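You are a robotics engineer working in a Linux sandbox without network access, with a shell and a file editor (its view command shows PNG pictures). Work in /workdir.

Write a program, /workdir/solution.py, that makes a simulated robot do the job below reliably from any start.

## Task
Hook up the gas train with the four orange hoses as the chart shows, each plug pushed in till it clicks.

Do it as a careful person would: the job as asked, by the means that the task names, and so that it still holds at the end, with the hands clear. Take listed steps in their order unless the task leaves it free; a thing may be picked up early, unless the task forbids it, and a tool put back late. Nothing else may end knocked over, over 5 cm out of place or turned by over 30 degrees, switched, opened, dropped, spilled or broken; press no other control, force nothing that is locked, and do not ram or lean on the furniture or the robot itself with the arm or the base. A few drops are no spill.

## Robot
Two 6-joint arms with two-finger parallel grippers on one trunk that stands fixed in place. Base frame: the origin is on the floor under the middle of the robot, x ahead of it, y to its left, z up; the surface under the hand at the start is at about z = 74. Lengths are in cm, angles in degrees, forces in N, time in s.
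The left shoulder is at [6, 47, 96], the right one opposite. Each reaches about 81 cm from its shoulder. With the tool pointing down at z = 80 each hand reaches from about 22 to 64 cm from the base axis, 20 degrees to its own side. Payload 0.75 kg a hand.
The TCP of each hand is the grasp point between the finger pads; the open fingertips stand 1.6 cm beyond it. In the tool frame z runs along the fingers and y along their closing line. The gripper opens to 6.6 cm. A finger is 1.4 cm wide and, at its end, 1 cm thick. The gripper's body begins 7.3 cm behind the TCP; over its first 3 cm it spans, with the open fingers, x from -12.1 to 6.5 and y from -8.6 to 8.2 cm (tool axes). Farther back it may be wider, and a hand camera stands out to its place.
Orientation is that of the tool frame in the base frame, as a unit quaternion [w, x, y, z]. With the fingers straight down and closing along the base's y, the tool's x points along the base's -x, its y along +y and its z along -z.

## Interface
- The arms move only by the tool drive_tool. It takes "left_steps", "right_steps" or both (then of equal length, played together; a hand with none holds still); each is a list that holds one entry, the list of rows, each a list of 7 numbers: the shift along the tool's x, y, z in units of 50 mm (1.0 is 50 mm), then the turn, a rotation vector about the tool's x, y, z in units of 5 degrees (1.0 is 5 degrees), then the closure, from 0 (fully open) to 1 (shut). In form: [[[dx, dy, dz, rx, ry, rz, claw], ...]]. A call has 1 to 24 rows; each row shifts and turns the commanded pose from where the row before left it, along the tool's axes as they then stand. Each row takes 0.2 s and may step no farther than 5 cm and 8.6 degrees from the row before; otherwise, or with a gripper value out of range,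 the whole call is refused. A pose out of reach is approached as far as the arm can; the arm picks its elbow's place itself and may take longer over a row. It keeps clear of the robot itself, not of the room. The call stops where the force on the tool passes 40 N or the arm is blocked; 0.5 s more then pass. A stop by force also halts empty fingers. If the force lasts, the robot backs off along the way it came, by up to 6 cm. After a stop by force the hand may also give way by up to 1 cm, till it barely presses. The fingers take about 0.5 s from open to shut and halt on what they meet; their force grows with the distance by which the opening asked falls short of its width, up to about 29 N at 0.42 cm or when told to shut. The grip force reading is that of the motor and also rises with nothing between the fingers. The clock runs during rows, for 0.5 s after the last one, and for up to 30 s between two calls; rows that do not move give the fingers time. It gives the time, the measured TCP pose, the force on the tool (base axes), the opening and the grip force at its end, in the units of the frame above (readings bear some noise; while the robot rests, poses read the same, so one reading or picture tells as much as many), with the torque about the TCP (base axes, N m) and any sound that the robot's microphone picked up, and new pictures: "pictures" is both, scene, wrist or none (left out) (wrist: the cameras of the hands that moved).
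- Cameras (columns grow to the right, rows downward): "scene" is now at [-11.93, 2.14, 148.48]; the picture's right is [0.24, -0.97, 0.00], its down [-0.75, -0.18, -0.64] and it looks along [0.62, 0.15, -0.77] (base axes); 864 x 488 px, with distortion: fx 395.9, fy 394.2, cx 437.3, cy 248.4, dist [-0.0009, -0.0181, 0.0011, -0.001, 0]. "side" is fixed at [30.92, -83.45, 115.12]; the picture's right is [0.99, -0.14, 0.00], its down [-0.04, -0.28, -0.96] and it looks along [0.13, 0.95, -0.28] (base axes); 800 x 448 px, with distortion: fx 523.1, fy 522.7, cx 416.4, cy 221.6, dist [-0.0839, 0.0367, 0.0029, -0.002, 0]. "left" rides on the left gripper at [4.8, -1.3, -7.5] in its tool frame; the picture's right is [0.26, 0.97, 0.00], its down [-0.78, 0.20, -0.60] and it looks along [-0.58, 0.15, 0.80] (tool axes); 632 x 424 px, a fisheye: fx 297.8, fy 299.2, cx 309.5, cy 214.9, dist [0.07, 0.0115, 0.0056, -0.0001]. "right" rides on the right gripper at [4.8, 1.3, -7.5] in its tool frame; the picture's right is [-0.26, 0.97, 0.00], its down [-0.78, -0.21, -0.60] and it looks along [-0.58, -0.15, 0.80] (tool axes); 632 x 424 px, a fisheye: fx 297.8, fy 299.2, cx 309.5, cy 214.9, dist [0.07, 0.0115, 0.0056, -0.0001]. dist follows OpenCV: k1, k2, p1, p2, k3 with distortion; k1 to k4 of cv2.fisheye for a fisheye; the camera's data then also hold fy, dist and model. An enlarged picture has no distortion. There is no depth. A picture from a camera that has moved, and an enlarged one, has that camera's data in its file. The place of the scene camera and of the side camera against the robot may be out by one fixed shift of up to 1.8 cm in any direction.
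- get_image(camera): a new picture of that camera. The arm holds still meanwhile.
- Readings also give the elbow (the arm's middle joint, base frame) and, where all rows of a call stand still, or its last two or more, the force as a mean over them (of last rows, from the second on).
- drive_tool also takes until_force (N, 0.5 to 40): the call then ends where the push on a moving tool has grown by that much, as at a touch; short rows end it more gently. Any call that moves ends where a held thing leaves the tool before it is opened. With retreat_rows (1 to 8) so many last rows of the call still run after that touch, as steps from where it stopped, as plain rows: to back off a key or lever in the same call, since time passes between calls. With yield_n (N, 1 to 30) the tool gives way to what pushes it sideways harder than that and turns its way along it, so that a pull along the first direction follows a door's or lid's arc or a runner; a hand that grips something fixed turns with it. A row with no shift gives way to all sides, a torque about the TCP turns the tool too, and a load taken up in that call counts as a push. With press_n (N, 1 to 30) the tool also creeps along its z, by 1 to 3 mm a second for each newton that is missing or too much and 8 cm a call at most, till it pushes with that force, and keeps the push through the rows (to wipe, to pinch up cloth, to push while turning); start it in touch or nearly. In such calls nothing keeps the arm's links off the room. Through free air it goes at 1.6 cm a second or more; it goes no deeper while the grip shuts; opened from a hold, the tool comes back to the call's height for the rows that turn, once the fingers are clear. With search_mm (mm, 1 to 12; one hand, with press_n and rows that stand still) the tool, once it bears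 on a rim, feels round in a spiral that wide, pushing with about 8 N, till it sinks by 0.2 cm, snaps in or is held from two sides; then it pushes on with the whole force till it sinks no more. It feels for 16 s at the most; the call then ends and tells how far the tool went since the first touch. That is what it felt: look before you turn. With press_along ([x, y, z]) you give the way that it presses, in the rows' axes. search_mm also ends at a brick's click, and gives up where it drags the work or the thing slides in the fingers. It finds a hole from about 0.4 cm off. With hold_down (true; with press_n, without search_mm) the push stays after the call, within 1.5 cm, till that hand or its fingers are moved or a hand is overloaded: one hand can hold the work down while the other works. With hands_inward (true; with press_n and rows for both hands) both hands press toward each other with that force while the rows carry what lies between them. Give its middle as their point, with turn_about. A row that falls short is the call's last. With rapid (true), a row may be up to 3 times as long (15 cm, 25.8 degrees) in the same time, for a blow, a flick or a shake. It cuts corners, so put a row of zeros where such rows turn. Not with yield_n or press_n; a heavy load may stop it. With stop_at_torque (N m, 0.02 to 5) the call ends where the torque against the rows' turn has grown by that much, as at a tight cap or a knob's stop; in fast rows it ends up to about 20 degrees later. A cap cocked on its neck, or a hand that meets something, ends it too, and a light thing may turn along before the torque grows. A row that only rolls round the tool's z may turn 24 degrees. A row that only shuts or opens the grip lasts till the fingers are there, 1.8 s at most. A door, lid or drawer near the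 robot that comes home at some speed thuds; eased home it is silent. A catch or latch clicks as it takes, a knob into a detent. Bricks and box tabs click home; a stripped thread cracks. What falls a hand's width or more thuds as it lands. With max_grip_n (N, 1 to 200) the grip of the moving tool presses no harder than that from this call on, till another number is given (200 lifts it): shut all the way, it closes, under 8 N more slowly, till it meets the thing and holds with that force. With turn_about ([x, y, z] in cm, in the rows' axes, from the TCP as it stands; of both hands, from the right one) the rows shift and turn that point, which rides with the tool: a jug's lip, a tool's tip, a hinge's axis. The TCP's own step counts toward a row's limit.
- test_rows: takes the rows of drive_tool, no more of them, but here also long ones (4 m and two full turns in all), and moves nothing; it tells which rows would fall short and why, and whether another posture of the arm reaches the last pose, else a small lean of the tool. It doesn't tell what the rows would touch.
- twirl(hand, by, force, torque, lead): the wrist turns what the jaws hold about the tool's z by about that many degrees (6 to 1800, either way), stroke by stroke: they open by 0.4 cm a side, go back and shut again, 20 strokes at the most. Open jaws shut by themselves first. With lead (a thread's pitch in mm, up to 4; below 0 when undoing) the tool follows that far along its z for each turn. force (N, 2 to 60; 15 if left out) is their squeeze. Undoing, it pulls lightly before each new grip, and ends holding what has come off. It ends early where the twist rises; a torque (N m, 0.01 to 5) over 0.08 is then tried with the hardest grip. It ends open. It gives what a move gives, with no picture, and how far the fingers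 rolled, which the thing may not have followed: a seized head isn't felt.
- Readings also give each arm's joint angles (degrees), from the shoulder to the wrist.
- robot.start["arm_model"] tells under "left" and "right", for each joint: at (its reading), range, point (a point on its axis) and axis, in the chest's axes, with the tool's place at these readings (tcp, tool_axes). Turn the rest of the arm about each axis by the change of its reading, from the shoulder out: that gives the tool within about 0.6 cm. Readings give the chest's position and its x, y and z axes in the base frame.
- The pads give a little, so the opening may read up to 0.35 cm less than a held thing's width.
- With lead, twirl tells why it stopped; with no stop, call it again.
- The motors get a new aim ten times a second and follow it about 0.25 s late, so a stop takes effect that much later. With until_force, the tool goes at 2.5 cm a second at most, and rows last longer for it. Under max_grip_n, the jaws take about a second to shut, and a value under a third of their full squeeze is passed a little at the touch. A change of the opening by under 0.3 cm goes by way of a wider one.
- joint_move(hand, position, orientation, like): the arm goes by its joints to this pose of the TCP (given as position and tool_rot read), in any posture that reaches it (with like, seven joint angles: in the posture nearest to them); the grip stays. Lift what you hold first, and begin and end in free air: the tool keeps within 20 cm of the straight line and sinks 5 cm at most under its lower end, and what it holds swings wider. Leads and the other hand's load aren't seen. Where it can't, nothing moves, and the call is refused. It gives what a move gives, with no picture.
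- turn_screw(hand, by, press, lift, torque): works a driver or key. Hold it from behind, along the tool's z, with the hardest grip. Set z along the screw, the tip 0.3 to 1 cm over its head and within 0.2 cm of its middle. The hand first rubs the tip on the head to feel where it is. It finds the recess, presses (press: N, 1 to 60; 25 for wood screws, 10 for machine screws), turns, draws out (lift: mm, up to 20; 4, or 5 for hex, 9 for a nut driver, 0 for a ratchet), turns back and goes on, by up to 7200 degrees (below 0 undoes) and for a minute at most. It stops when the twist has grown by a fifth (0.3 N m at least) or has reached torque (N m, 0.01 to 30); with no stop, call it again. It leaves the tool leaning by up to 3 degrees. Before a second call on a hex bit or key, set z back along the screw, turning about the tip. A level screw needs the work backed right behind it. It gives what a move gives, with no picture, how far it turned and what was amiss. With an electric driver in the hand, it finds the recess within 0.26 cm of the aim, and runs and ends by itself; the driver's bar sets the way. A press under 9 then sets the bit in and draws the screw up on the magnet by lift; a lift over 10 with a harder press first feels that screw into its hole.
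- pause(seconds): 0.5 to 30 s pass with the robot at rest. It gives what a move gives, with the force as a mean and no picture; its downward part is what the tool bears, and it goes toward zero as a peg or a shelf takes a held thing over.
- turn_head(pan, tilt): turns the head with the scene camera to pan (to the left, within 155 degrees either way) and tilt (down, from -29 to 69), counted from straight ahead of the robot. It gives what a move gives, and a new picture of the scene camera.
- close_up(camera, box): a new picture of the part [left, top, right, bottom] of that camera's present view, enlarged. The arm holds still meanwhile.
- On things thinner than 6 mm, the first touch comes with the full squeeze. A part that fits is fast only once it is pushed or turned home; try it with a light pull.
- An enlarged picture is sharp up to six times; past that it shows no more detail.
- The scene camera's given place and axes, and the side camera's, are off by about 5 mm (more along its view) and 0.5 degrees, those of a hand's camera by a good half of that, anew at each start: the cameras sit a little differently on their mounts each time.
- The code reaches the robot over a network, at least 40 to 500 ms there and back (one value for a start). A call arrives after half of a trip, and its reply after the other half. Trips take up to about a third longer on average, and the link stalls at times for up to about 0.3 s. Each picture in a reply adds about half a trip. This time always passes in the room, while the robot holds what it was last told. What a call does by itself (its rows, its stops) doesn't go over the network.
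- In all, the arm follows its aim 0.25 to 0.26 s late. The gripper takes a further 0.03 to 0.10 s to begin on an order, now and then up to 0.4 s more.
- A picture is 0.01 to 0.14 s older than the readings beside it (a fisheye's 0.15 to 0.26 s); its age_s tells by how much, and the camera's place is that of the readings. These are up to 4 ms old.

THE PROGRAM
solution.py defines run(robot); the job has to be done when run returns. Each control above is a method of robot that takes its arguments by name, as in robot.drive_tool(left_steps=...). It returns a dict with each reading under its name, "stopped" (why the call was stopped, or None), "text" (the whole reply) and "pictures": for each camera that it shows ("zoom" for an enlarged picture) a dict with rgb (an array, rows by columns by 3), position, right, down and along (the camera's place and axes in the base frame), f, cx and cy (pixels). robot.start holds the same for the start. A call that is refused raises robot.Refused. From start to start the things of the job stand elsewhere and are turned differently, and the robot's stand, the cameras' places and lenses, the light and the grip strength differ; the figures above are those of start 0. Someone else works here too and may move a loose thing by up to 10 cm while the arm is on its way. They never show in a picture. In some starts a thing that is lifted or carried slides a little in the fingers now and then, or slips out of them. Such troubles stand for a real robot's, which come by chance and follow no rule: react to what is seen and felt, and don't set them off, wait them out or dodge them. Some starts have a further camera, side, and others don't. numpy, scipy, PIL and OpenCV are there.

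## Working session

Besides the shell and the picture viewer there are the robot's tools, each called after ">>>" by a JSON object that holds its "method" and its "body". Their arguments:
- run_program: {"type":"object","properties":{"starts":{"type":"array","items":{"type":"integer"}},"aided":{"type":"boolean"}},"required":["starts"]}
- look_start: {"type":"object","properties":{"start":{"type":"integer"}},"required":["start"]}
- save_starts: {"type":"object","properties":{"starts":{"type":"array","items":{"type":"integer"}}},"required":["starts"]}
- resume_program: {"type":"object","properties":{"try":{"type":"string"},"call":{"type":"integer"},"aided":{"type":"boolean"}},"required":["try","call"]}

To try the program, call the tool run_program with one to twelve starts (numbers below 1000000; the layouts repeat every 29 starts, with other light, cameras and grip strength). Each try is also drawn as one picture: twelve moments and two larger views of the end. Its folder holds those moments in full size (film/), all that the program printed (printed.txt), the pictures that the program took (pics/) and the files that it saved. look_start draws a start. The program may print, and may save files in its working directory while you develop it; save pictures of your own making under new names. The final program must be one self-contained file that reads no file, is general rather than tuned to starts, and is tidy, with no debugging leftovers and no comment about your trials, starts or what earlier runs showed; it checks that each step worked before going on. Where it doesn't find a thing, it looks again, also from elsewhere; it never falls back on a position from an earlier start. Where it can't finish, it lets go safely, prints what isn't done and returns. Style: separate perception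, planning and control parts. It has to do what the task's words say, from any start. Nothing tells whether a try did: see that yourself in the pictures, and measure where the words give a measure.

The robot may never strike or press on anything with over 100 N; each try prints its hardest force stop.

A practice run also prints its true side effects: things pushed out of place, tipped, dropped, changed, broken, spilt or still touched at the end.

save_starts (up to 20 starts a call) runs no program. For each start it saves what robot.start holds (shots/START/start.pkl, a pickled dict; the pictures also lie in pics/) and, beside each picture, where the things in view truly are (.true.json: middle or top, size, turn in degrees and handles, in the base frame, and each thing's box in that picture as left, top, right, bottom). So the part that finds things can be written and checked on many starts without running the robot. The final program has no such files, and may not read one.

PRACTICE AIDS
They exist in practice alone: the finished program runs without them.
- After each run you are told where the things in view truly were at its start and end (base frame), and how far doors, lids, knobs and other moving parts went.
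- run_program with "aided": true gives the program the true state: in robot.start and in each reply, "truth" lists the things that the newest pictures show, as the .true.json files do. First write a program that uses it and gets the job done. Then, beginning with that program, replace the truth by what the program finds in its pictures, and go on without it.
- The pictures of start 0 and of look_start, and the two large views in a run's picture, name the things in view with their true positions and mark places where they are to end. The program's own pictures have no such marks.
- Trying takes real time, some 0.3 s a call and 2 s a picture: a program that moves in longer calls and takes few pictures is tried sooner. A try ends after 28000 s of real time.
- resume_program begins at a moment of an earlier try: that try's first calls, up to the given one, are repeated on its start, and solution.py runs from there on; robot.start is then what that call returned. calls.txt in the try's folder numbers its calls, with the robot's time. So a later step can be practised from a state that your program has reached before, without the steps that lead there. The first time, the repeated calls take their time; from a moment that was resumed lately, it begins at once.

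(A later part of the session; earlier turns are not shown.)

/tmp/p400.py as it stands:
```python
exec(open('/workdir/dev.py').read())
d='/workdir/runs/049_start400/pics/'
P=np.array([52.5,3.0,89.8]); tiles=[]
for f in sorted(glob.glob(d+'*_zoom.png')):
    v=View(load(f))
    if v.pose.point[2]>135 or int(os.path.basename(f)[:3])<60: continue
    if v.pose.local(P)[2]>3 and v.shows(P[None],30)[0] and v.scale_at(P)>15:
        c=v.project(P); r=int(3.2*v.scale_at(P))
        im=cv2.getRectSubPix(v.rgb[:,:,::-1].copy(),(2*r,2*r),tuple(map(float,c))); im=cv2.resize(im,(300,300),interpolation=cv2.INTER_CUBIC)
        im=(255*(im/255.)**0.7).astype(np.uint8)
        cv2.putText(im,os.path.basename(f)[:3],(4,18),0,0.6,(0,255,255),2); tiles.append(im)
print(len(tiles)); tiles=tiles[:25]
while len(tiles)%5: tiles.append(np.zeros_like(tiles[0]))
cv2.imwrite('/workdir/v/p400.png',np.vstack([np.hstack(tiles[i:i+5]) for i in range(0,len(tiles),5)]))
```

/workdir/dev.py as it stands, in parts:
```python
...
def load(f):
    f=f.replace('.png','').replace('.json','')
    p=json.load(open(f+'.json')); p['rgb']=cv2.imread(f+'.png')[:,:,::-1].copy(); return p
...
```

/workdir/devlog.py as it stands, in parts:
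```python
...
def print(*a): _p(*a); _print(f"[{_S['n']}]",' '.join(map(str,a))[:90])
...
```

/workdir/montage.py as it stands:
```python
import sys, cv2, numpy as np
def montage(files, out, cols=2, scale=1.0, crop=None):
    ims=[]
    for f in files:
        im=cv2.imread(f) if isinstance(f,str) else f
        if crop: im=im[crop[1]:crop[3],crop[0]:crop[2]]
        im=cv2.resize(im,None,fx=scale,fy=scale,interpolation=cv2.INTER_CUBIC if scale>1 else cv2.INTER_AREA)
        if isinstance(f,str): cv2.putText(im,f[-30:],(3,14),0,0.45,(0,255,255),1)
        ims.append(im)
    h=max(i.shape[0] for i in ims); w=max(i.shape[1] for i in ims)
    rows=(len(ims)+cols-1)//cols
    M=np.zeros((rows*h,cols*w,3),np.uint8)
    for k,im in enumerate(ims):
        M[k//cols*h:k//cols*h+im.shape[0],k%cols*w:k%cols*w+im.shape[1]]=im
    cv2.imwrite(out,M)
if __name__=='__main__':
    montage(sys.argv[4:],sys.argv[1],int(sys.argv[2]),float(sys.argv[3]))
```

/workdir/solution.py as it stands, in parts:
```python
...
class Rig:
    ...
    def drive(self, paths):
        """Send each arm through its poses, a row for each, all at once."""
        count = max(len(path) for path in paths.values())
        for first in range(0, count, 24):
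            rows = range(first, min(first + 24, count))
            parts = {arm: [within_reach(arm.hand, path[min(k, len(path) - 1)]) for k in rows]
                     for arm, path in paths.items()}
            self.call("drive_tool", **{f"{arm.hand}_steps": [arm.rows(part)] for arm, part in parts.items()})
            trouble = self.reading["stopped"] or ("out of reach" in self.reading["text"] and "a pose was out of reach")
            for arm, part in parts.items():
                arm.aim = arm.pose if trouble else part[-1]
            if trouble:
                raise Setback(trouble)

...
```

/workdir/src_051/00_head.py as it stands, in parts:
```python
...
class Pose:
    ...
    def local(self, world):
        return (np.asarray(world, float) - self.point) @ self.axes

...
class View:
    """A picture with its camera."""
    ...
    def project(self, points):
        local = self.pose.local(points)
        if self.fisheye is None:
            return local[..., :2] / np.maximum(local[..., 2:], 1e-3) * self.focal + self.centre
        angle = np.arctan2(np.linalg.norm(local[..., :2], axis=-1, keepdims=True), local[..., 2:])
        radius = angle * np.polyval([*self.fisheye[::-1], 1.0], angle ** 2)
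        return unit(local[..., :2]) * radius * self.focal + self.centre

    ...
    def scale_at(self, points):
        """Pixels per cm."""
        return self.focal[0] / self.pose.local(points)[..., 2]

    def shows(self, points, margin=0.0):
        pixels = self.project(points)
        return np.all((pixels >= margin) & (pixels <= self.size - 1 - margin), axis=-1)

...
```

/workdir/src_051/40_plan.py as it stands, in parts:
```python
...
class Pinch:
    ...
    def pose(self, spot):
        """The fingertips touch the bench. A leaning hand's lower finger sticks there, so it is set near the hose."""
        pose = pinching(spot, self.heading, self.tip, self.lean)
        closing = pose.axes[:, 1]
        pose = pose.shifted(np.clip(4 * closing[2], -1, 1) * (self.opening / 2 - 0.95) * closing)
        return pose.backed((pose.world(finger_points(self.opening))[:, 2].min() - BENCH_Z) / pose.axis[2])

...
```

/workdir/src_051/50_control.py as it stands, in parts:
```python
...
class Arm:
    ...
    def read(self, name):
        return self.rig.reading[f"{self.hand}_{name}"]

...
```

>>> {"method": "run_program", "body": {"starts": [429,433,412,413,414,415,416,417,418,419,420,421]}}

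```text
start 429: the program ran to its end; ended at 813 s after 450 calls; force stops 0; side effects: none; picture: runs/051_start429/film.png
truly, at the start (base frame, cm): orange hose middle [37.1, 18.2, 75.0]; hose plug middle [27.7, 30.5, 74.8], turned -141.0 degrees; hose plug middle [46.0, 5.5, 74.8], turned -147.0 degrees; orange hose middle [39.7, 20.9, 74.5]; hose plug middle [42.1, 36.2, 74.8], turned 171.0 degrees; hose plug middle [37.7, 5.6, 74.9], turned 173.0 degrees; orange hose middle [38.4, 9.1, 74.4]; hose plug middle [32.6, 23.4, 74.7], turned -158.0 degrees; hose plug middle [44.0, -5.4, 74.7], turned -160.0 degrees; orange hose middle [30.9, 18.0, 74.4]; hose plug middle [30.0, 33.5, 74.8], turned -177.0 degrees; hose plug middle [31.9, 2.5, 74.7], turned -176.0 degrees
truly, at the end (base frame, cm): orange hose middle [52.2, -5.6, 99.0]; hose plug middle [52.4, -1.0, 90.9], turned 72.0 degrees; hose plug middle [52.6, -10.0, 90.8], turned 64.0 degrees; orange hose middle [52.2, 20.8, 98.7]; hose plug middle [52.6, 27.0, 90.8], turned -109.0 degrees; hose plug middle [52.4, 15.0, 90.9], turned -14.0 degrees; orange hose middle [52.0, 29.1, 98.7]; hose plug middle [52.5, 36.0, 90.8], turned 4.0 degrees; hose plug middle [52.5, 23.0, 90.8], turned -76.0 degrees; orange hose middle [52.1, 7.0, 99.0]; hose plug middle [52.5, 2.9, 90.9], turned -177.0 degrees; hose plug middle [52.5, 11.0, 90.8], turned -118.0 degrees; ampoule case middle [38.5, 57.0, 74.9], turned -10.0 degrees; pressure plate middle [50.0, -46.0, 75.1], turned -90.0 degrees; brown mailer right inner wall middle [39.8, 66.3, 74.1], turned to 0.0 degrees (shut 90.0, open 0.0); brown mailer right wall top middle [39.8, 69.5, 74.1], turned to 0.0 degrees (shut 90.0, open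 0.0)
truly, parts that move: brown mailer right inner wall turns from 90 (shut) to 0 (open) degrees: 0 at the start, 0 to 0 on the way, 0 at the end; brown mailer right wall top turns from 90 (shut) to 0 (open) degrees: 0 at the start, 0 to 0 on the way, 0 at the end; brown mailer right front ear turns from 90 (shut) to 0 (open) degrees: -0 at the start, -0 to -0 on the way, -0 at the end
The hanging plug was badly gripped.

start 433: the program ran to its end; ended at 969 s after 569 calls; force stops 0; side effects: none; picture: runs/051_start433/film.png
truly, at the start (base frame, cm): orange hose middle [44.2, 22.0, 74.4]; hose plug middle [41.7, 37.3, 74.7], turned -170.0 degrees; hose plug middle [46.4, 6.6, 74.7], turned -172.0 degrees; orange hose middle [40.3, 10.0, 74.8]; hose plug middle [35.3, 24.7, 74.8], turned -150.0 degrees; hose plug middle [43.6, -5.1, 74.7], turned -169.0 degrees; orange hose middle [36.5, 13.4, 74.4]; hose plug middle [36.5, 28.9, 74.7], turned 180.0 degrees; hose plug middle [36.6, -2.1, 74.7], turned -180.0 degrees; orange hose middle [29.5, -0.3, 74.4]; hose plug middle [30.1, 15.2, 74.7], turned 178.0 degrees; hose plug middle [29.0, -15.8, 74.7], turned 178.0 degrees; ampoule case middle [38.5, 57.0, 74.9], turned -10.0 degrees
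truly, at the end (base frame, cm): orange hose middle [51.7, 29.4, 98.7]; hose plug middle [52.5, 36.0, 90.8], turned -1.0 degrees; hose plug middle [52.5, 23.0, 90.8], turned -65.0 degrees; orange hose middle [52.0, -5.0, 99.0]; hose plug middle [52.5, -1.0, 90.8], turned 75.0 degrees; hose plug middle [52.5, -10.0, 90.8], turned -30.0 degrees; orange hose middle [52.3, 21.0, 98.9]; hose plug middle [52.6, 27.0, 90.8], turned -5.0 degrees; hose plug middle [52.4, 15.0, 90.9], turned -72.0 degrees; orange hose middle [52.1, 7.4, 99.1]; hose plug middle [52.5, 11.0, 90.8], turned 92.0 degrees; hose plug middle [52.5, 2.9, 90.9], turned -38.0 degrees; ampoule case middle [38.5, 57.0, 74.9], turned -10.0 degrees; pressure plate middle [50.0, -46.0, 75.1], turned -90.0 degrees; brown mailer right inner wall middle [39.8, 66.3, 74.1], turned to 0.0 degrees (shut 90.0, open 0.0); brown mailer right wall top middle [39.8, 69.5, 74.1], turned to 0.0 degrees (shut 90.0, open 0.0)
truly, parts that move: brown mailer right inner wall turns from 90 (shut) to 0 (open) degrees: 0 at the start, 0 to 0 on the way, 0 at the end; brown mailer right wall top turns from 90 (shut) to 0 (open) degrees: 0 at the start, 0 to 0 on the way, 0 at the end; brown mailer right front ear turns from 90 (shut) to 0 (open) degrees: -0 at the start, -0 to -0 on the way, -0 at the end
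The hanging plug was badly gripped.
The hanging plug was missed.
Setback: stopped in row 6 (right hand): the held thing left the tool; the commanded pose is now the measured one
The hanging plug was badly gripped.

start 412: the program ran to its end; ended at 755 s after 426 calls; force stops 0; side effects: none; picture: runs/051_start412/film.png
truly, at the start (base frame, cm): orange hose middle [41.7, 7.8, 74.4]; hose plug middle [39.7, 23.2, 74.7], turned -173.0 degrees; hose plug middle [43.7, -7.6, 74.7], turned -173.0 degrees; orange hose middle [40.2, -6.9, 74.4]; hose plug middle [38.6, 8.6, 74.7], turned -174.0 degrees; hose plug middle [41.9, -22.3, 74.7], turned -174.0 degrees; orange hose middle [35.5, -10.4, 74.4]; hose plug middle [34.9, 5.1, 74.7], turned -178.0 degrees; hose plug middle [36.0, -25.9, 74.7], turned -178.0 degrees; orange hose middle [28.1, -14.7, 74.4]; hose plug middle [27.7, 0.8, 74.7], turned -178.0 degrees; hose plug middle [28.5, -30.2, 74.7], turned -178.0 degrees
truly, at the end (base frame, cm): orange hose middle [52.1, -20.1, 98.9]; hose plug middle [52.4, -16.0, 90.9], turned 41.0 degrees; hose plug middle [52.6, -25.0, 90.8], turned 112.0 degrees; orange hose middle [52.4, 14.4, 98.7]; hose plug middle [52.5, 21.0, 90.8], turned -113.0 degrees; hose plug middle [52.5, 8.0, 90.8], turned -40.0 degrees; orange hose middle [51.8, -8.2, 99.1]; hose plug middle [52.5, -4.0, 91.0], turned 8.0 degrees; hose plug middle [52.4, -12.0, 90.8], turned -83.0 degrees; orange hose middle [52.2, 5.9, 98.8]; hose plug middle [52.5, 12.0, 90.9], turned -105.0 degrees; hose plug middle [52.4, 0.0, 90.9], turned -18.0 degrees; ampoule case middle [38.5, 42.0, 74.9], turned -10.0 degrees; brown mailer right inner wall middle [39.8,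 51.3, 74.1], turned to 0.0 degrees (shut 90.0, open 0.0); brown mailer right front ear middle [31.6, 58.6, 74.1], turned to -0.0 degrees (shut 90.0, open 0.0); brown mailer right wall top middle [39.8, 54.5, 74.1], turned to 0.0 degrees (shut 90.0, open 0.0)
truly, parts that move: brown mailer right inner wall turns from 90 (shut) to 0 (open) degrees: 0 at the start, 0 to 0 on the way, 0 at the end; brown mailer right front ear turns from 90 (shut) to 0 (open) degrees: -0 at the start, -0 to -0 on the way, -0 at the end; brown mailer right wall top turns from 90 (shut) to 0 (open) degrees: 0 at the start, 0 to 0 on the way, 0 at the end; brown mailer right outer wall turns from 90 (shut) to 0 (open) degrees: -0 at the start, -0 to -0 on the way, -0 at the end
Setback: the fingers did not close well on one hose

start 413: the program ran to its end; ended at 696 s after 397 calls; force stops 0; side effects: none; picture: runs/051_start413/film.png
truly, at the start (base frame, cm): orange hose middle [44.1, 8.2, 74.4]; hose plug middle [43.0, 23.6, 74.7], turned -176.0 degrees; hose plug middle [45.2, -7.3, 74.7], turned -176.0 degrees; orange hose middle [38.7, 7.4, 74.4]; hose plug middle [37.4, 22.9, 74.7], turned -172.0 degrees; hose plug middle [38.4, -8.0, 74.7], turned 175.0 degrees; orange hose middle [32.1, 0.7, 74.7]; hose plug middle [35.2, 15.9, 74.8], turned 168.0 degrees; hose plug middle [29.4, -14.5, 74.8], turned 170.0 degrees; orange hose middle [31.4, -5.2, 74.4]; hose plug middle [22.4, 7.4, 73.9], turned -144.0 degrees; hose plug middle [40.5, -17.8, 74.7], turned -143.0 degrees; ampoule case middle [38.5, 47.0, 74.9], turned -10.0 degrees
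truly, at the end (base frame, cm): orange hose middle [52.1, -15.4, 98.9]; hose plug middle [52.5, -11.0, 90.8], turned 67.0 degrees; hose plug middle [52.6, -20.0, 90.8], turned 120.0 degrees; orange hose middle [51.8, -2.9, 99.1]; hose plug middle [52.4, 1.0, 90.8], turned 105.0 degrees; hose plug middle [52.5, -7.1, 90.8], turned -33.0 degrees; orange hose middle [52.6, 11.2, 98.8]; hose plug middle [52.4, 17.0, 90.9], turned 58.0 degrees; hose plug middle [52.6, 5.0, 90.9], turned 118.0 degrees; orange hose middle [51.9, 19.2, 98.6]; hose plug middle [52.5, 26.0, 90.9], turned -99.0 degrees; hose plug middle [52.4, 13.0, 90.8], turned -37.0 degrees; ampoule case middle [38.5, 47.0, 74.9], turned -10.0 degrees; brown mailer right inner wall middle [39.8, 56.3, 74.1], turned to 0.0 degrees (shut 90.0, open 0.0); brown mailer right wall top middle [39.8, 59.5, 74.1], turned to 0.0 degrees (shut 90.0, open 0.0); brown mailer right front ear middle [31.6, 63.6, 74.1], turned to -0.0 degrees (shut 90.0, open 0.0)
truly, parts that move: brown mailer right inner wall turns from 90 (shut) to 0 (open) degrees: 0 at the start, 0 to 0 on the way, 0 at the end; brown mailer right wall top turns from 90 (shut) to 0 (open) degrees: 0 at the start, 0 to 0 on the way, 0 at the end; brown mailer right front ear turns from 90 (shut) to 0 (open) degrees: -0 at the start, -0 to -0 on the way, -0 at the end

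start 414: the program ran to its end; ended at 720 s after 431 calls; force stops 0; side effects: none; picture: runs/051_start414/film.png
truly, at the start (base frame, cm): orange hose middle [43.6, 6.8, 74.7]; hose plug middle [44.9, 22.2, 74.8], turned 177.0 degrees; hose plug middle [41.9, -8.6, 74.8], turned 174.0 degrees; orange hose middle [43.2, -6.3, 74.4]; hose plug middle [41.1, 9.1, 74.7], turned -172.0 degrees; hose plug middle [45.0, -21.7, 74.7], turned -175.0 degrees; orange hose middle [39.6, 0.9, 74.4]; hose plug middle [39.5, 16.4, 74.7], turned 175.0 degrees; hose plug middle [41.8, -14.3, 74.7], turned -168.0 degrees; orange hose middle [31.2, -6.7, 74.4]; hose plug middle [29.8, 8.7, 74.7], turned -174.0 degrees; hose plug middle [32.6, -22.1, 74.7], turned -175.0 degrees
truly, at the end (base frame, cm): orange hose middle [52.2, -7.3, 99.0]; hose plug middle [52.4, -4.0, 90.8], turned 8.0 degrees; hose plug middle [52.6, -12.1, 90.9], turned 122.0 degrees; orange hose middle [52.2, -20.1, 99.0]; hose plug middle [52.5, -16.0, 90.8], turned 65.0 degrees; hose plug middle [52.5, -25.0, 90.9], turned -28.0 degrees; orange hose middle [51.7, 14.5, 98.6]; hose plug middle [52.5, 21.0, 90.8], turned -57.0 degrees; hose plug middle [52.5, 8.0, 90.8], turned -38.0 degrees; orange hose middle [52.3, 6.2, 98.9]; hose plug middle [52.4, 12.0, 90.8], turned 102.0 degrees; hose plug middle [52.5, 0.0, 90.9], turned -22.0 degrees; ampoule case middle [38.5, 42.0, 74.9], turned -10.0 degrees; brown mailer right inner wall middle [39.8, 51.3, 74.1], turned to 0.0 degrees (shut 90.0, open 0.0); brown mailer right front ear middle [31.6, 58.6, 74.1], turned to -0.0 degrees (shut 90.0, open 0.0); brown mailer right wall top middle [39.8, 54.5, 74.1], turned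 to 0.0 degrees (shut 90.0, open 0.0)
truly, parts that move: brown mailer right inner wall turns from 90 (shut) to 0 (open) degrees: 0 at the start, 0 to 0 on the way, 0 at the end; brown mailer right front ear turns from 90 (shut) to 0 (open) degrees: -0 at the start, -0 to -0 on the way, -0 at the end; brown mailer right wall top turns from 90 (shut) to 0 (open) degrees: 0 at the start, 0 to 0 on the way, 0 at the end; brown mailer right outer wall turns from 90 (shut) to 0 (open) degrees: -0 at the start, -0 to -0 on the way, -0 at the end
The hanging plug was badly gripped.

start 415: the program ran to its end; ended at 760 s after 403 calls; force stops 0; side effects: none; picture: runs/051_start415/film.png
truly, at the start (base frame, cm): orange hose middle [37.3, 16.7, 74.4]; hose plug middle [37.7, 32.2, 74.7], turned 179.0 degrees; hose plug middle [37.0, 1.2, 74.7], turned 179.0 degrees; orange hose middle [34.3, 8.6, 74.4]; hose plug middle [35.2, 24.1, 74.7], turned 177.0 degrees; hose plug middle [33.5, -6.9, 74.7], turned 177.0 degrees; orange hose middle [31.5, 2.1, 74.4]; hose plug middle [30.8, 17.5, 74.7], turned -177.0 degrees; hose plug middle [32.3, -13.4, 74.7], turned -177.0 degrees; orange hose middle [26.5, 0.9, 74.4]; hose plug middle [27.1, 16.4, 74.7], turned 178.0 degrees; hose plug middle [26.0, -14.6, 74.7], turned 178.0 degrees; ampoule case middle [33.5, 52.0, 74.9], turned -10.0 degrees
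truly, at the end (base frame, cm): orange hose middle [47.3, 24.4, 98.7]; hose plug middle [47.5, 31.0, 90.8], turned -27.0 degrees; hose plug middle [47.5, 18.0, 90.8], turned -41.0 degrees; orange hose middle [47.2, 2.5, 99.0]; hose plug middle [47.5, 6.0, 90.8], turned 60.0 degrees; hose plug middle [47.5, -2.0, 90.8], turned -16.0 degrees; orange hose middle [47.1, -9.7, 98.9]; hose plug middle [47.4, -6.0, 90.9], turned 12.0 degrees; hose plug middle [47.6, -15.0, 90.8], turned 128.0 degrees; orange hose middle [47.7, 15.6, 98.7]; hose plug middle [47.6, 22.0, 90.8], turned -108.0 degrees; hose plug middle [47.5, 10.0, 90.8], turned -6.0 degrees; ampoule case middle [33.5, 52.0, 74.9], turned -10.0 degrees; brown mailer right inner wall middle [34.7, 61.3, 74.1], turned to 0.0 degrees (shut 90.0, open 0.0); pressure plate middle [45.0, -51.0, 75.1], turned -90.0 degrees; brown mailer right wall top middle [34.7, 64.5, 74.1], turned to 0.0 degrees (shut 90.0, open 0.0)
truly, parts that move: brown mailer right inner wall turns from 90 (shut) to 0 (open) degrees: 0 at the start, 0 to 0 on the way, 0 at the end; brown mailer right wall top turns from 90 (shut) to 0 (open) degrees: 0 at the start, 0 to 0 on the way, 0 at the end; brown mailer right outer wall turns from 90 (shut) to 0 (open) degrees: -0 at the start, -0 to -0 on the way, -0 at the end; brown mailer right front ear turns from 90 (shut) to 0 (open) degrees: -0 at the start, -0 to -0 on the way, -0 at the end

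start 416: the program ran to its end; ended at 1045 s after 621 calls; force stops 0; side effects: none; picture: runs/051_start416/film.png
truly, at the start (base frame, cm): orange hose middle [39.7, 18.0, 74.4]; hose plug middle [40.1, 33.4, 74.7], turned 179.0 degrees; hose plug middle [39.4, 2.5, 74.7], turned 179.0 degrees; orange hose middle [34.9, 14.9, 74.4]; hose plug middle [34.2, 30.4, 74.7], turned -177.0 degrees; hose plug middle [35.6, -0.6, 74.7], turned -177.0 degrees; orange hose middle [37.0, 8.1, 74.4]; hose plug middle [36.0, 23.6, 74.7], turned -176.0 degrees; hose plug middle [37.9, -7.3, 74.7], turned -176.0 degrees; orange hose middle [23.5, 7.3, 74.4]; hose plug middle [23.9, 22.8, 74.7], turned 179.0 degrees; hose plug middle [23.1, -8.2, 74.7], turned 179.0 degrees
truly, at the end (base frame, cm): orange hose middle [46.6, 24.5, 98.6]; hose plug middle [47.5, 31.0, 90.8], turned -49.0 degrees; hose plug middle [47.5, 18.0, 90.8], turned -96.0 degrees; orange hose middle [47.1, 2.2, 99.1]; hose plug middle [47.5, 6.0, 90.8], turned 64.0 degrees; hose plug middle [47.5, -2.1, 90.9], turned -41.0 degrees; orange hose middle [47.3, -9.9, 99.0]; hose plug middle [47.5, -6.0, 90.8], turned -11.0 degrees; hose plug middle [47.6, -15.0, 90.8], turned 125.0 degrees; orange hose middle [47.7, 15.5, 98.8]; hose plug middle [47.6, 22.1, 90.9], turned -111.0 degrees; hose plug middle [47.4, 10.0, 90.8], turned 42.0 degrees; ampoule case middle [33.5, 52.0, 74.9], turned -10.0 degrees; pressure plate middle [45.0, -51.0, 75.1], turned -90.0 degrees; brown mailer right inner wall middle [34.7, 61.3, 74.1], turned to 0.0 degrees (shut 90.0, open 0.0); brown mailer right wall top middle [34.7, 64.5, 74.1], turned to 0.0 degrees (shut 90.0, open 0.0)
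truly, parts that move: brown mailer right inner wall turns from 90 (shut) to 0 (open) degrees: 0 at the start, 0 to 0 on the way, 0 at the end; brown mailer right wall top turns from 90 (shut) to 0 (open) degrees: 0 at the start, 0 to 0 on the way, 0 at the end; brown mailer right outer wall turns from 90 (shut) to 0 (open) degrees: -0 at the start, -0 to -0 on the way, -0 at the end; brown mailer right front ear turns from 90 (shut) to 0 (open) degrees: -0 at the start, -0 to -0 on the way, -0 at the end
The hanging plug was badly gripped.
The hanging plug was badly gripped.
Setback: stopped in row 3 (right hand): the held thing left the tool; the commanded pose is now the measured one

start 417: the program ran to its end; ended at 947 s after 507 calls; force stops 0; side effects: none; picture: runs/051_start417/film.png
truly, at the start (base frame, cm): orange hose middle [44.9, 7.1, 74.4]; hose plug middle [44.7, 22.6, 74.7], turned -179.0 degrees; hose plug middle [45.2, -8.4, 74.7], turned -179.0 degrees; orange hose middle [40.8, -1.0, 74.4]; hose plug middle [40.0, 14.5, 74.7], turned -177.0 degrees; hose plug middle [41.6, -16.4, 74.7], turned -177.0 degrees; orange hose middle [36.0, 10.6, 74.4]; hose plug middle [35.5, 26.1, 74.7], turned -178.0 degrees; hose plug middle [36.5, -4.9, 74.7], turned -178.0 degrees; orange hose middle [30.4, 3.6, 74.4]; hose plug middle [32.9, 18.9, 74.7], turned 171.0 degrees; hose plug middle [28.1, -11.7, 74.7], turned 171.0 degrees; ampoule case middle [38.5, 47.0, 74.9], turned -10.0 degrees
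truly, at the end (base frame, cm): orange hose middle [51.5, 19.0, 98.7]; hose plug middle [52.5, 26.0, 90.9], turned 29.0 degrees; hose plug middle [52.4, 13.0, 90.9], turned -98.0 degrees; orange hose middle [51.9, -15.5, 99.0]; hose plug middle [52.4, -11.0, 90.9], turned 73.0 degrees; hose plug middle [52.5, -20.0, 90.8], turned 10.0 degrees; orange hose middle [52.0, 10.7, 98.9]; hose plug middle [52.5, 17.0, 90.9], turned 22.0 degrees; hose plug middle [52.4, 5.0, 90.9], turned -70.0 degrees; orange hose middle [52.5, -3.4, 99.0]; hose plug middle [52.6, 1.0, 90.9], turned -95.0 degrees; hose plug middle [52.5, -7.0, 90.8], turned -55.0 degrees; ampoule case middle [38.5, 47.0, 74.9], turned -10.0 degrees; brown mailer right inner wall middle [39.8, 56.3, 74.1], turned to 0.0 degrees (shut 90.0, open 0.0); brown mailer right wall top middle [39.8, 59.5, 74.1], turned to 0.0 degrees (shut 90.0, open 0.0); brown mailer right front ear middle [31.6, 63.6, 74.1], turned to -0.0 degrees (shut 90.0, open 0.0)
truly, parts that move: brown mailer right inner wall turns from 90 (shut) to 0 (open) degrees: 0 at the start, 0 to 0 on the way, 0 at the end; brown mailer right wall top turns from 90 (shut) to 0 (open) degrees: 0 at the start, 0 to 0 on the way, 0 at the end; brown mailer right front ear turns from 90 (shut) to 0 (open) degrees: -0 at the start, -0 to -0 on the way, -0 at the end
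The hanging plug was badly gripped.

start 418: the program ran to its end; ended at 927 s after 518 calls; force stops 0; side effects: none; picture: runs/051_start418/film.png
truly, at the start (base frame, cm): orange hose middle [32.9, 8.3, 74.4]; hose plug middle [31.2, 23.7, 74.7], turned -174.0 degrees; hose plug middle [34.6, -7.1, 74.7], turned -174.0 degrees; orange hose middle [30.0, -2.0, 74.4]; hose plug middle [31.6, 13.4, 74.7], turned 174.0 degrees; hose plug middle [28.4, -17.4, 74.7], turned 174.0 degrees; orange hose middle [23.9, 3.8, 74.4]; hose plug middle [24.0, 19.3, 74.7], turned 180.0 degrees; hose plug middle [23.8, -11.7, 74.7], turned 180.0 degrees; orange hose middle [20.4, -4.5, 74.4]; hose plug middle [22.4, 10.9, 74.7], turned 173.0 degrees; hose plug middle [18.5, -19.8, 74.7], turned 173.0 degrees
truly, at the end (base frame, cm): orange hose middle [42.3, 14.8, 98.7]; hose plug middle [42.4, 21.0, 90.9], turned 29.0 degrees; hose plug middle [42.5, 8.0, 90.8], turned 73.0 degrees; orange hose middle [41.9, 6.3, 98.8]; hose plug middle [42.4, 12.0, 90.9], turned 104.0 degrees; hose plug middle [42.5, 0.0, 90.8], turned -3.0 degrees; orange hose middle [42.3, -7.0, 98.9]; hose plug middle [42.4, -4.0, 90.8], turned -2.0 degrees; hose plug middle [42.5, -12.0, 90.8], turned 107.0 degrees; orange hose middle [42.2, -20.2, 99.0]; hose plug middle [42.5, -16.0, 90.8], turned 97.0 degrees; hose plug middle [42.5, -25.0, 90.8], turned -23.0 degrees; ampoule case middle [28.5, 42.0, 74.9], turned -10.0 degrees; brown mailer right inner wall middle [29.8, 51.3, 74.1], turned to 0.0 degrees (shut 90.0, open 0.0); brown mailer right wall top middle [29.8, 54.5, 74.1], turned to 0.0 degrees (shut 90.0, open 0.0); brown mailer right outer wall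 middle [29.8, 57.7, 74.1], turned to -0.0 degrees (shut 90.0, open 0.0)
truly, parts that move: brown mailer right inner wall turns from 90 (shut) to 0 (open) degrees: 0 at the start, 0 to 0 on the way, 0 at the end; brown mailer right wall top turns from 90 (shut) to 0 (open) degrees: 0 at the start, 0 to 0 on the way, 0 at the end; brown mailer right outer wall turns from 90 (shut) to 0 (open) degrees: -0 at the start, -0 to -0 on the way, -0 at the end
The hanging plug was badly gripped.
Setback: stopped in row 5 (left hand): the held thing left the tool; the commanded pose is now the measured one
The hanging plug was missed.
The hanging plug was missed.

start 419: the program ran to its end; ended at 859 s after 435 calls; force stops 0; side effects: none; picture: runs/051_start419/film.png
truly, at the start (base frame, cm): orange hose middle [43.5, 12.6, 74.4]; hose plug middle [42.1, 28.1, 74.7], turned -175.0 degrees; hose plug middle [44.9, -2.8, 74.7], turned -175.0 degrees; orange hose middle [40.8, 4.8, 74.4]; hose plug middle [41.1, 20.3, 74.7], turned 179.0 degrees; hose plug middle [40.5, -10.7, 74.7], turned 179.0 degrees; orange hose middle [33.9, 3.6, 74.4]; hose plug middle [31.1, 18.9, 74.7], turned -168.0 degrees; hose plug middle [36.5, -11.6, 74.7], turned -170.0 degrees; orange hose middle [31.3, -6.7, 74.4]; hose plug middle [26.7, 8.1, 74.7], turned -157.0 degrees; hose plug middle [33.7, -21.9, 74.7], turned -177.0 degrees
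truly, at the end (base frame, cm): orange hose middle [52.0, -15.3, 98.9]; hose plug middle [52.4, -11.0, 90.8], turned 48.0 degrees; hose plug middle [52.6, -20.0, 90.8], turned 112.0 degrees; orange hose middle [52.2, 19.3, 98.7]; hose plug middle [52.5, 26.0, 90.8], turned -111.0 degrees; hose plug middle [52.5, 13.0, 90.8], turned -32.0 degrees; orange hose middle [52.0, 10.9, 98.9]; hose plug middle [52.5, 17.0, 90.8], turned -3.0 degrees; hose plug middle [52.4, 5.0, 90.9], turned -76.0 degrees; orange hose middle [52.4, -3.4, 99.0]; hose plug middle [52.6, 1.1, 90.9], turned -116.0 degrees; hose plug middle [52.5, -7.0, 90.8], turned -31.0 degrees; ampoule case middle [38.5, 47.0, 74.9], turned -10.0 degrees; brown mailer right inner wall middle [39.7, 56.4, 74.1], turned to 0.0 degrees (shut 90.0, open 0.0); brown mailer right wall top middle [39.7, 59.5, 74.1], turned to 0.0 degrees (shut 90.0, open 0.0); brown mailer right front ear middle [31.6, 63.7, 74.1], turned to -0.0 degrees (shut 90.0, open 0.0)
truly, parts that move: brown mailer right inner wall turns from 90 (shut) to 0 (open) degrees: 0 at the start, 0 to 0 on the way, 0 at the end; brown mailer right wall top turns from 90 (shut) to 0 (open) degrees: 0 at the start, 0 to 0 on the way, 0 at the end; brown mailer right front ear turns from 90 (shut) to 0 (open) degrees: -0 at the start, -0 to -0 on the way, -0 at the end; brown mailer right outer wall turns from 90 (shut) to 0 (open) degrees: -0 at the start, -0 to -0 on the way, -0 at the end

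start 420: the program ran to its end; ended at 734 s after 413 calls; force stops 0; side effects: none; picture: runs/051_start420/film.png
truly, at the start (base frame, cm): orange hose middle [43.5, -4.2, 74.4]; hose plug middle [43.0, 11.3, 74.7], turned -178.0 degrees; hose plug middle [44.0, -19.7, 74.7], turned -178.0 degrees; orange hose middle [40.4, 6.3, 74.4]; hose plug middle [42.3, 21.7, 74.7], turned 173.0 degrees; hose plug middle [38.6, -9.1, 74.7], turned 173.0 degrees; orange hose middle [36.7, -3.9, 74.4]; hose plug middle [37.8, 11.6, 74.7], turned 172.0 degrees; hose plug middle [37.5, -19.3, 74.7], turned -174.0 degrees; orange hose middle [33.3, -21.1, 74.4]; hose plug middle [29.5, -6.1, 74.7], turned -167.0 degrees; hose plug middle [37.4, -36.0, 74.7], turned -166.0 degrees; ampoule case middle [38.5, 37.0, 74.9], turned -10.0 degrees
truly, at the end (base frame, cm): orange hose middle [52.4, -25.0, 98.9]; hose plug middle [52.5, -21.0, 90.8], turned 21.0 degrees; hose plug middle [52.5, -30.0, 90.8], turned 85.0 degrees; orange hose middle [51.9, 1.2, 98.8]; hose plug middle [52.4, 7.0, 90.8], turned 66.0 degrees; hose plug middle [52.5, -5.0, 90.8], turned -26.0 degrees; orange hose middle [52.1, 9.7, 98.7]; hose plug middle [52.4, 16.0, 90.8], turned 57.0 degrees; hose plug middle [52.5, 3.0, 90.8], turned 114.0 degrees; orange hose middle [51.9, -13.2, 99.0]; hose plug middle [52.4, -9.0, 90.8], turned 61.0 degrees; hose plug middle [52.6, -17.1, 90.8], turned 40.0 degrees; ampoule case middle [38.5, 37.0, 74.9], turned -10.0 degrees; brown mailer right front ear middle [31.6, 53.6, 74.1], turned to -0.0 degrees (shut 90.0, open 0.0); brown mailer right inner wall middle [39.8, 46.3, 74.1], turned to 0.0 degrees (shut 90.0, open 0.0);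 brown mailer right wall top middle [39.8, 49.5, 74.1], turned to 0.0 degrees (shut 90.0, open 0.0)
truly, parts that move: brown mailer right front ear turns from 90 (shut) to 0 (open) degrees: -0 at the start, -0 to -0 on the way, -0 at the end; brown mailer right inner wall turns from 90 (shut) to 0 (open) degrees: 0 at the start, 0 to 0 on the way, 0 at the end; brown mailer right wall top turns from 90 (shut) to 0 (open) degrees: 0 at the start, 0 to 0 on the way, 0 at the end; brown mailer right back ear turns from 90 (shut) to 0 (open) degrees: 0 at the start, 0 to 0 on the way, 0 at the end; brown mailer right outer wall turns from 90 (shut) to 0 (open) degrees: -0 at the start, -0 to -0 on the way, -0 at the end

start 421: the program ran to its end; ended at 792 s after 502 calls; force stops 0; side effects: none; picture: runs/051_start421/film.png
truly, at the start (base frame, cm): orange hose middle [45.4, 12.8, 74.4]; hose plug middle [45.3, 28.3, 74.7], turned -180.0 degrees; hose plug middle [45.6, -2.7, 74.7], turned -180.0 degrees; orange hose middle [40.6, 13.9, 74.4]; hose plug middle [41.2, 29.4, 74.7], turned 178.0 degrees; hose plug middle [40.0, -1.6, 74.7], turned 178.0 degrees; orange hose middle [37.8, -6.9, 74.4]; hose plug middle [39.4, 8.6, 74.7], turned 171.0 degrees; hose plug middle [38.1, -22.2, 74.7], turned -174.0 degrees; orange hose middle [33.1, 4.8, 74.4]; hose plug middle [35.3, 20.2, 74.7], turned 172.0 degrees; hose plug middle [31.3, -10.5, 74.7], turned 174.0 degrees
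truly, at the end (base frame, cm): orange hose middle [51.5, 19.1, 98.6]; hose plug middle [52.5, 26.0, 90.8], turned 0.0 degrees; hose plug middle [52.5, 13.0, 90.8], turned -92.0 degrees; orange hose middle [52.0, -15.5, 99.0]; hose plug middle [52.4, -11.0, 90.8], turned 71.0 degrees; hose plug middle [52.5, -20.1, 90.9], turned 12.0 degrees; orange hose middle [52.0, 10.6, 98.8]; hose plug middle [52.5, 17.0, 90.8], turned 9.0 degrees; hose plug middle [52.4, 5.0, 90.8], turned -102.0 degrees; orange hose middle [52.3, -3.8, 98.9]; hose plug middle [52.5, 1.0, 90.8], turned -112.0 degrees; hose plug middle [52.4, -7.0, 90.8], turned -1.0 degrees; ampoule case middle [38.5, 47.0, 74.9], turned -10.0 degrees; brown mailer right inner wall middle [39.8, 56.3, 74.1], turned to 0.0 degrees (shut 90.0, open 0.0); brown mailer right wall top middle [39.8, 59.5, 74.1], turned to 0.0 degrees (shut 90.0, open 0.0); brown mailer right front ear middle [31.6, 63.6, 74.1], turned to -0.0 degrees (shut 90.0, open 0.0)
truly, parts that move: brown mailer right inner wall turns from 90 (shut) to 0 (open) degrees: 0 at the start, 0 to 0 on the way, 0 at the end; brown mailer right wall top turns from 90 (shut) to 0 (open) degrees: 0 at the start, 0 to 0 on the way, 0 at the end; brown mailer right front ear turns from 90 (shut) to 0 (open) degrees: -0 at the start, -0 to -0 on the way, -0 at the end; brown mailer right outer wall turns from 90 (shut) to 0 (open) degrees: -0 at the start, -0 to -0 on the way, -0 at the end
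The hanging plug was badly gripped.
The hanging plug was badly gripped.
```

```bash
cd /workdir; cmp solution.py runs/051_start412/solution.py && echo same-file; cat > /tmp/chk.py <<'E'
D={429:[(-1,-10),(27,15),(36,23),(2.9,11)],433:[(36,23),(-1,-10),(27,15),(11,2.9)],412:[(-16,-25),(21,8),(-4,-12),(12,0)],
413:[(-11,-20),(1,-7.1),(17,5),(26,13)],414:[(-4,-12.1),(-16,-25),(21,8),(12,0)],415:[(31,18),(6,-2),(-6,-15),(22,10)],
416:[(31,18),(6,-2.1),(-6,-15),(22.1,10)],417:[(26,13),(-11,-20),(17,5),(1,-7)],418:[(21,8),(12,0),(-4,-12),(-16,-25)],
419:[(-11,-20),(26,13),(17,5),(1.1,-7)],420:[(-21,-30),(7,-5),(16,3),(-9,-17.1)],421:[(26,13),(-11,-20.1),(17,5),(1,-7)]}
O=[0,9,13,21,25,33,37,46]
for k,v in D.items():
    top=max(max(p) for p in v)
    print(k,sorted(tuple(sorted(O.index(round(top-y)) for y in p)) for p in v)==[(0,2),(1,3),(4,5),(6,7)],end='; ')
E
python3 /tmp/chk.py; echo; for s in 412 433 416 418; do d=runs/051_start$s; echo "== $s: $(ls $d/pics 2>/dev/null | wc -l) files"; n=$(grep -n joint_move $d/calls.txt | head -1 | cut -d: -f1); sed -n "$((n-22)),$((n+2))p" $d/calls.txt | sed 's/drive_tool/d/' | tr '\n' ';'; echo; ls $d/pics | grep png | sed 's/.png//' | awk -F_ '{printf "%s%s ", $1, substr($2,1,1)}'; echo; done
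```

```text
same-file
429 True; 433 True; 412 True; 413 True; 414 True; 415 True; 416 True; 417 True; 418 True; 419 True; 420 True; 421 True; 
== 412: 252 files

000l 000r 000s 000s 002s 003z 007l 009l 012l 014l 028s 029z 033r 035r 038r 040r 056z 059z 061z 064z 066z 074z 077z 080z 083z 090z 092z 095z 110s 111z 114z 117z 119z 121z 137s 138z 141z 143z 146z 148z 151z 154z 157z 159z 173s 174z 177r 179r 181r 184r 197z 199z 201z 204z 206z 213z 215z 218z 220z 234s 235z 238z 240z 242z 244z 248z 250z 253z 255z 257z 259z 275s 276z 279r 281r 283r 285r 298z 300z 302z 304z 307z 313z 315z 319z 321z 336s 337z 340z 342z 344z 346z 348z 351z 353z 357z 359z 361z 363z 365z 379s 380z 383l 385l 387l 389l 401z 403z 405z 407z 413z 415z 419z 421z 435s 436z 439z 441z 443z 445z 448z 450z 453z 455z 471s 472z 
== 433: 348 files
375 639.8 s d;376 641.3 s d;377 642.8 s d;378 642.9 s get_image;379 645.8 s d;380 645.9 s get_image;381 647.6 s d;382 647.8 s get_image;383 649.1 s d;384 649.3 s get_image;385 650.6 s d;386 651.7 s d;387 652.8 s d;388 653.8 s d;389 654.9 s d;390 655.9 s d;391 657.6 s d;392 659.5 s d;393 661.4 s d;394 663.0 s d;395 668.7 s d;396 670.9 s d;397 671.8 s joint_move;398 673.0 s turn_head;399 673.2 s close_up;
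000l 000r 000s 000s 002s 003z 007l 009l 012l 014l 030z 032z 035z 037z 044z 046z 049z 051z 059z 062z 065z 068z 070z 073z 075z 093s 094z 097z 100z 102z 105z 108z 111z 114z 116z 123z 126z 141s 142z 145l 148l 150l 152l 165z 167z 169z 171z 174z 176z 183z 185z 188z 191z 193z 208s 209z 212z 214z 216z 219z 222z 224z 227z 229z 232z 234z 240z 243z 245z 247z 249z 251z 265s 266z 269r 271r 273r 275r 288z 290z 293z 294z 296z 298z 300z 302z 309z 311z 313z 315z 317z 319z 321z 328z 330z 333z 335z 337z 351s 352z 355z 357z 359z 361z 363z 375s 376z 379z 381z 383z 385z 388z 390z 393z 396z 398z 400z 402z 418s 419z 423r 425r 427r 429r 444s 445z 448r 450r 452r 454r 467s 468z 471r 473r 475r 477r 490z 493z 495z 497z 499z 504z 506z 508z 510z 517z 519z 522z 524z 538s 539z 542z 544z 546z 548z 550z 564s 565z 568z 570z 572z 574z 584s 585z 588z 590z 592z 594z 597z 599z 602z 604z 619s 620z 
== 416: 366 files
370 618.9 s d;371 624.1 s d;372 625.3 s turn_head;373 625.5 s close_up;374 631.8 s d;375 633.2 s d;376 633.4 s get_image;377 635.9 s d;378 636.0 s get_image;379 638.0 s d;380 638.2 s get_image;381 639.6 s d;382 639.8 s get_image;383 641.2 s d;384 642.2 s d;385 643.3 s d;386 644.4 s d;387 645.5 s d;388 646.9 s d;389 648.3 s d;390 649.8 s d;391 655.2 s d;392 656.1 s joint_move;393 657.3 s turn_head;394 657.6 s close_up;
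000l 000r 000s 000s 002s 003z 007l 010l 012l 014l 029z 032z 034z 037z 045z 047z 051z 054z 056z 074s 075z 079z 081z 083z 086z 090z 092z 096z 098z 105z 107z 110z 112z 119z 121z 128z 130z 145s 146z 149l 152l 154l 156l 170z 172z 174z 176z 179z 181z 186z 189z 191z 193z 195z 202z 204z 208z 210z 212z 214z 216z 232s 233z 236z 238z 240z 242z 245z 250z 252z 254z 256z 260z 262z 265z 267z 269z 271z 286s 287z 290r 292r 294r 296r 308s 309z 312r 314r 316r 318r 330z 332z 334z 336z 338z 340z 347z 349z 352z 354z 372s 373z 376z 378z 380z 382z 385z 387z 390z 393z 395z 397z 399z 401z 416s 417z 420r 422r 424r 426r 437s 438z 441r 443r 445r 447r 460s 461z 464r 466r 468r 470r 481z 484z 486z 488z 490z 492z 498z 500z 503z 505z 508z 510z 525s 526z 529z 531z 533z 535z 551s 552z 555z 557z 559z 561z 563z 579s 580z 583z 585z 587z 589z 601z 604z 606z 609z 612z 614z 629s 630z 633z 635z 637z 639z 642z 644z 647z 649z 655z 657z 671s 672z 
== 418: 314 files
226 405.4 s d;227 411.1 s d;228 412.4 s turn_head;229 412.8 s close_up;230 418.9 s d;231 420.5 s d;232 420.8 s get_image;233 423.2 s d;234 423.5 s get_image;235 425.5 s d;236 425.7 s get_image;237 427.2 s d;238 427.4 s get_image;239 428.9 s d;240 430.1 s d;241 431.3 s d;242 432.4 s d;243 434.2 s d;244 435.9 s d;245 437.4 s d;246 438.9 s d;247 443.6 s d;248 444.5 s joint_move;249 445.8 s turn_head;250 446.1 s close_up;
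000l 000r 000s 000s 002s 003z 007l 009l 012l 014l 029z 031z 034z 037z 039z 042z 048z 050z 053z 055z 058z 066z 068z 072z 075z 077z 093s 094z 097z 100z 102z 105z 107z 123s 124z 127z 130z 132z 134z 138z 140z 143z 146z 161s 162z 166l 169l 171l 173l 186z 189z 191z 193z 200z 202z 205z 207z 222s 223z 226z 228z 230z 232z 235z 238z 240z 243z 245z 248z 250z 265s 266z 269l 271l 273l 275l 287s 288z 291l 293l 295l 297l 310z 312z 314z 316z 319z 321z 327z 329z 333z 335z 350s 351z 354z 356z 358z 360z 371s 372z 375z 377z 379z 381z 384z 386z 389z 392z 394z 396z 398z 410s 411z 414l 418l 420l 422l 424l 426l 439s 440z 444l 446l 448l 450l 463z 465z 467z 469z 475z 477z 480z 483z 497s 498z 501z 503z 505z 507z 513z 515z 517z 519z 526z 528z 530z 532z 534z 536z 539z 541z 544z 546z 548z 550z 566s 567z sed: -e expression #1, char 5: invalid usage of line address 0
```

View /workdir/runs/051_start412/film.png

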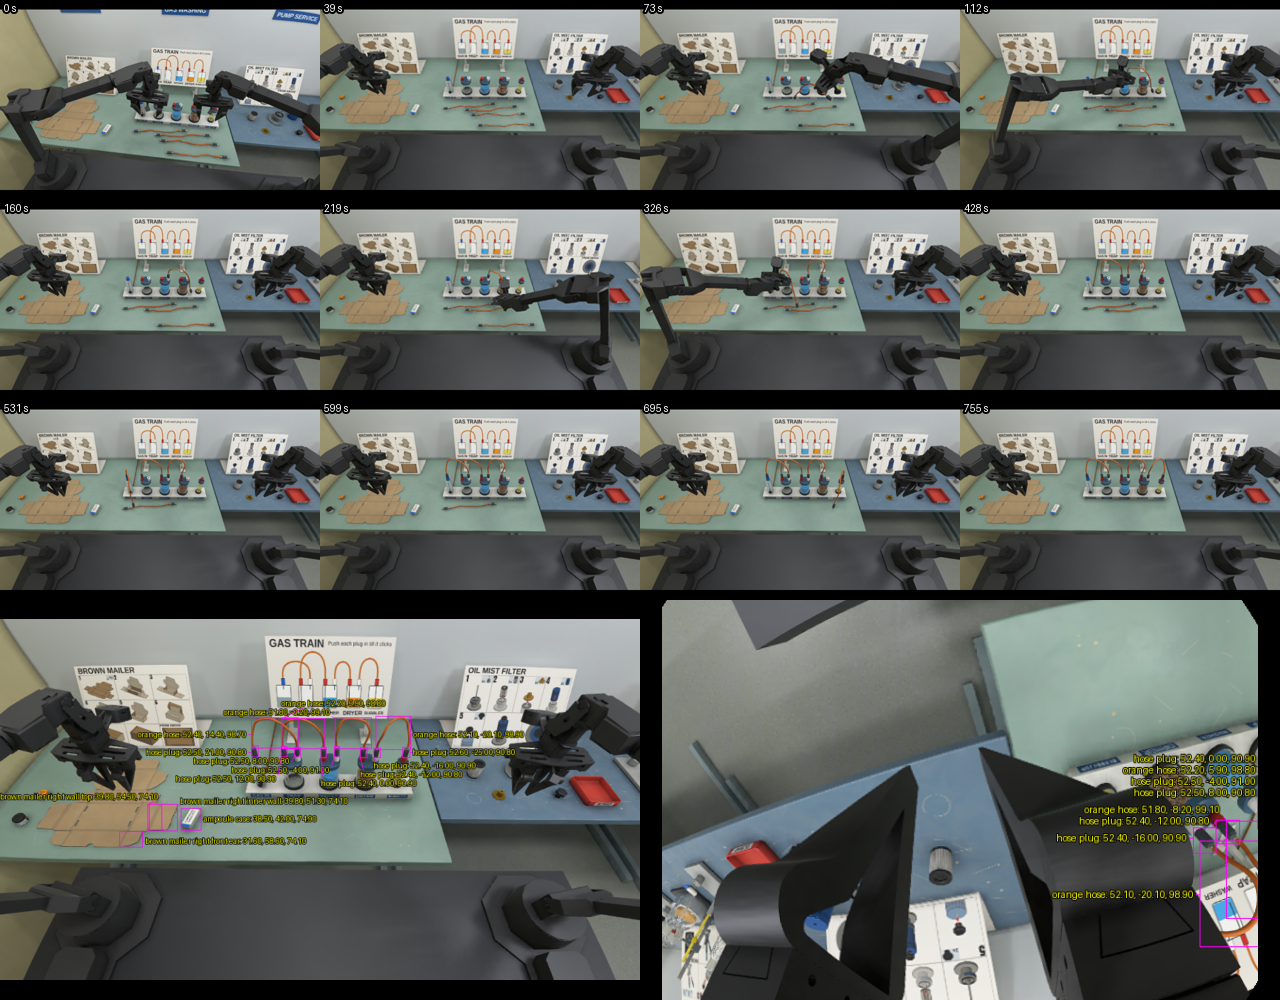

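```bash
cd /workdir && sed -e "s#049_start400#051_start412#; s#\[52.5,3.0,89.8\]#[52.5,-4.0,89.8]#; s#<60: continue#<85: continue#; s#p400.png#p412.png#; s#tiles=tiles\[:25\]#tiles=tiles[:20]#" /tmp/p400.py > /tmp/p412.py 2>/dev/null || echo missing
[ -s /tmp/p412.py ] || cat > /tmp/p412.py <<'E'
exec(open('/workdir/dev.py').read())
d='/workdir/runs/051_start412/pics/'
P=np.array([52.5,-4.0,89.8]); tiles=[]
for f in sorted(glob.glob(d+'*_zoom.png')):
    v=View(load(f))
    if v.pose.point[2]>135 or int(os.path.basename(f)[:3])<85: continue
    if v.pose.local(P)[2]>3 and v.shows(P[None],30)[0] and v.scale_at(P)>15:
        c=v.project(P); r=int(3.2*v.scale_at(P))
        im=cv2.getRectSubPix(v.rgb[:,:,::-1].copy(),(2*r,2*r),tuple(map(float,c))); im=cv2.resize(im,(300,300),interpolation=cv2.INTER_CUBIC)
        im=(255*(im/255.)**0.7).astype(np.uint8)
        cv2.putText(im,os.path.basename(f)[:3],(4,18),0,0.6,(0,0,255),2); tiles.append(im)
print(len(tiles)); tiles=tiles[:20]
while len(tiles)%5: tiles.append(np.zeros_like(tiles[0]))
cv2.imwrite('/workdir/v/p412.png',np.vstack([np.hstack(tiles[i:i+5]) for i in range(0,len(tiles),5)]))
E
python3 /tmp/p412.py; python3 - <<'E'
from PIL import Image, ImageDraw
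rows=[(433,"419_zoom 429_right 445_zoom"),(416,"438_zoom 447_right 461_zoom"),(418,"266_zoom 275_left 288_zoom")]
W,H=500,300
im=Image.new("RGB",(W*3,H*3))
for r,(s,names) in enumerate(rows):
  for i,n in enumerate(names.split()):
    a=Image.open(f"runs/051_start{s}/pics/{n}.png").convert("RGB"); a.thumbnail((W,H)); ImageDraw.Draw(a).text((4,4),f"{s} {n}",fill=(255,0,0)); im.paste(a,(i*W,r*H))
im.save("v/slips.png")
E
sed -n 56,120p runs/051_start412/calls.txt | sed 's/drive_tool/d/' | tr '\n' ';'
```

```text
21
56 104.9 s d;57 107.5 s d;58 108.9 s d;59 109.2 s close_up;60 112.1 s d;61 112.4 s close_up;62 114.4 s d;63 116.7 s d;64 117.0 s close_up;65 120.0 s d;66 120.3 s close_up;67 122.7 s d;68 124.1 s d;69 125.2 s d;70 127.3 s d;71 129.7 s d;72 129.9 s close_up;73 133.0 s d;74 133.2 s close_up;75 136.4 s d;76 136.6 s close_up;77 139.0 s d;78 140.3 s d;79 141.4 s d;80 142.6 s d;81 143.8 s d;82 144.9 s d;83 146.1 s d;84 148.4 s d;85 150.0 s d;86 152.5 s d;87 158.2 s d;88 159.1 s d;89 160.3 s turn_head;90 160.7 s close_up;91 166.5 s d;92 167.9 s d;93 168.1 s close_up;94 170.5 s d;95 170.7 s close_up;96 173.1 s d;97 173.3 s close_up;98 175.8 s d;99 176.0 s close_up;100 178.8 s d;101 181.2 s d;102 183.1 s d;103 185.4 s d;104 187.0 s d;105 189.3 s d;106 190.9 s d;107 193.2 s d;108 195.1 s d;109 197.5 s d;110 200.1 s d;111 205.1 s d;112 206.3 s turn_head;113 206.7 s close_up;114 211.5 s d;115 213.0 s d;116 213.2 s close_up;117 216.5 s d;118 216.7 s close_up;119 219.3 s d;120 219.6 s close_up;
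```

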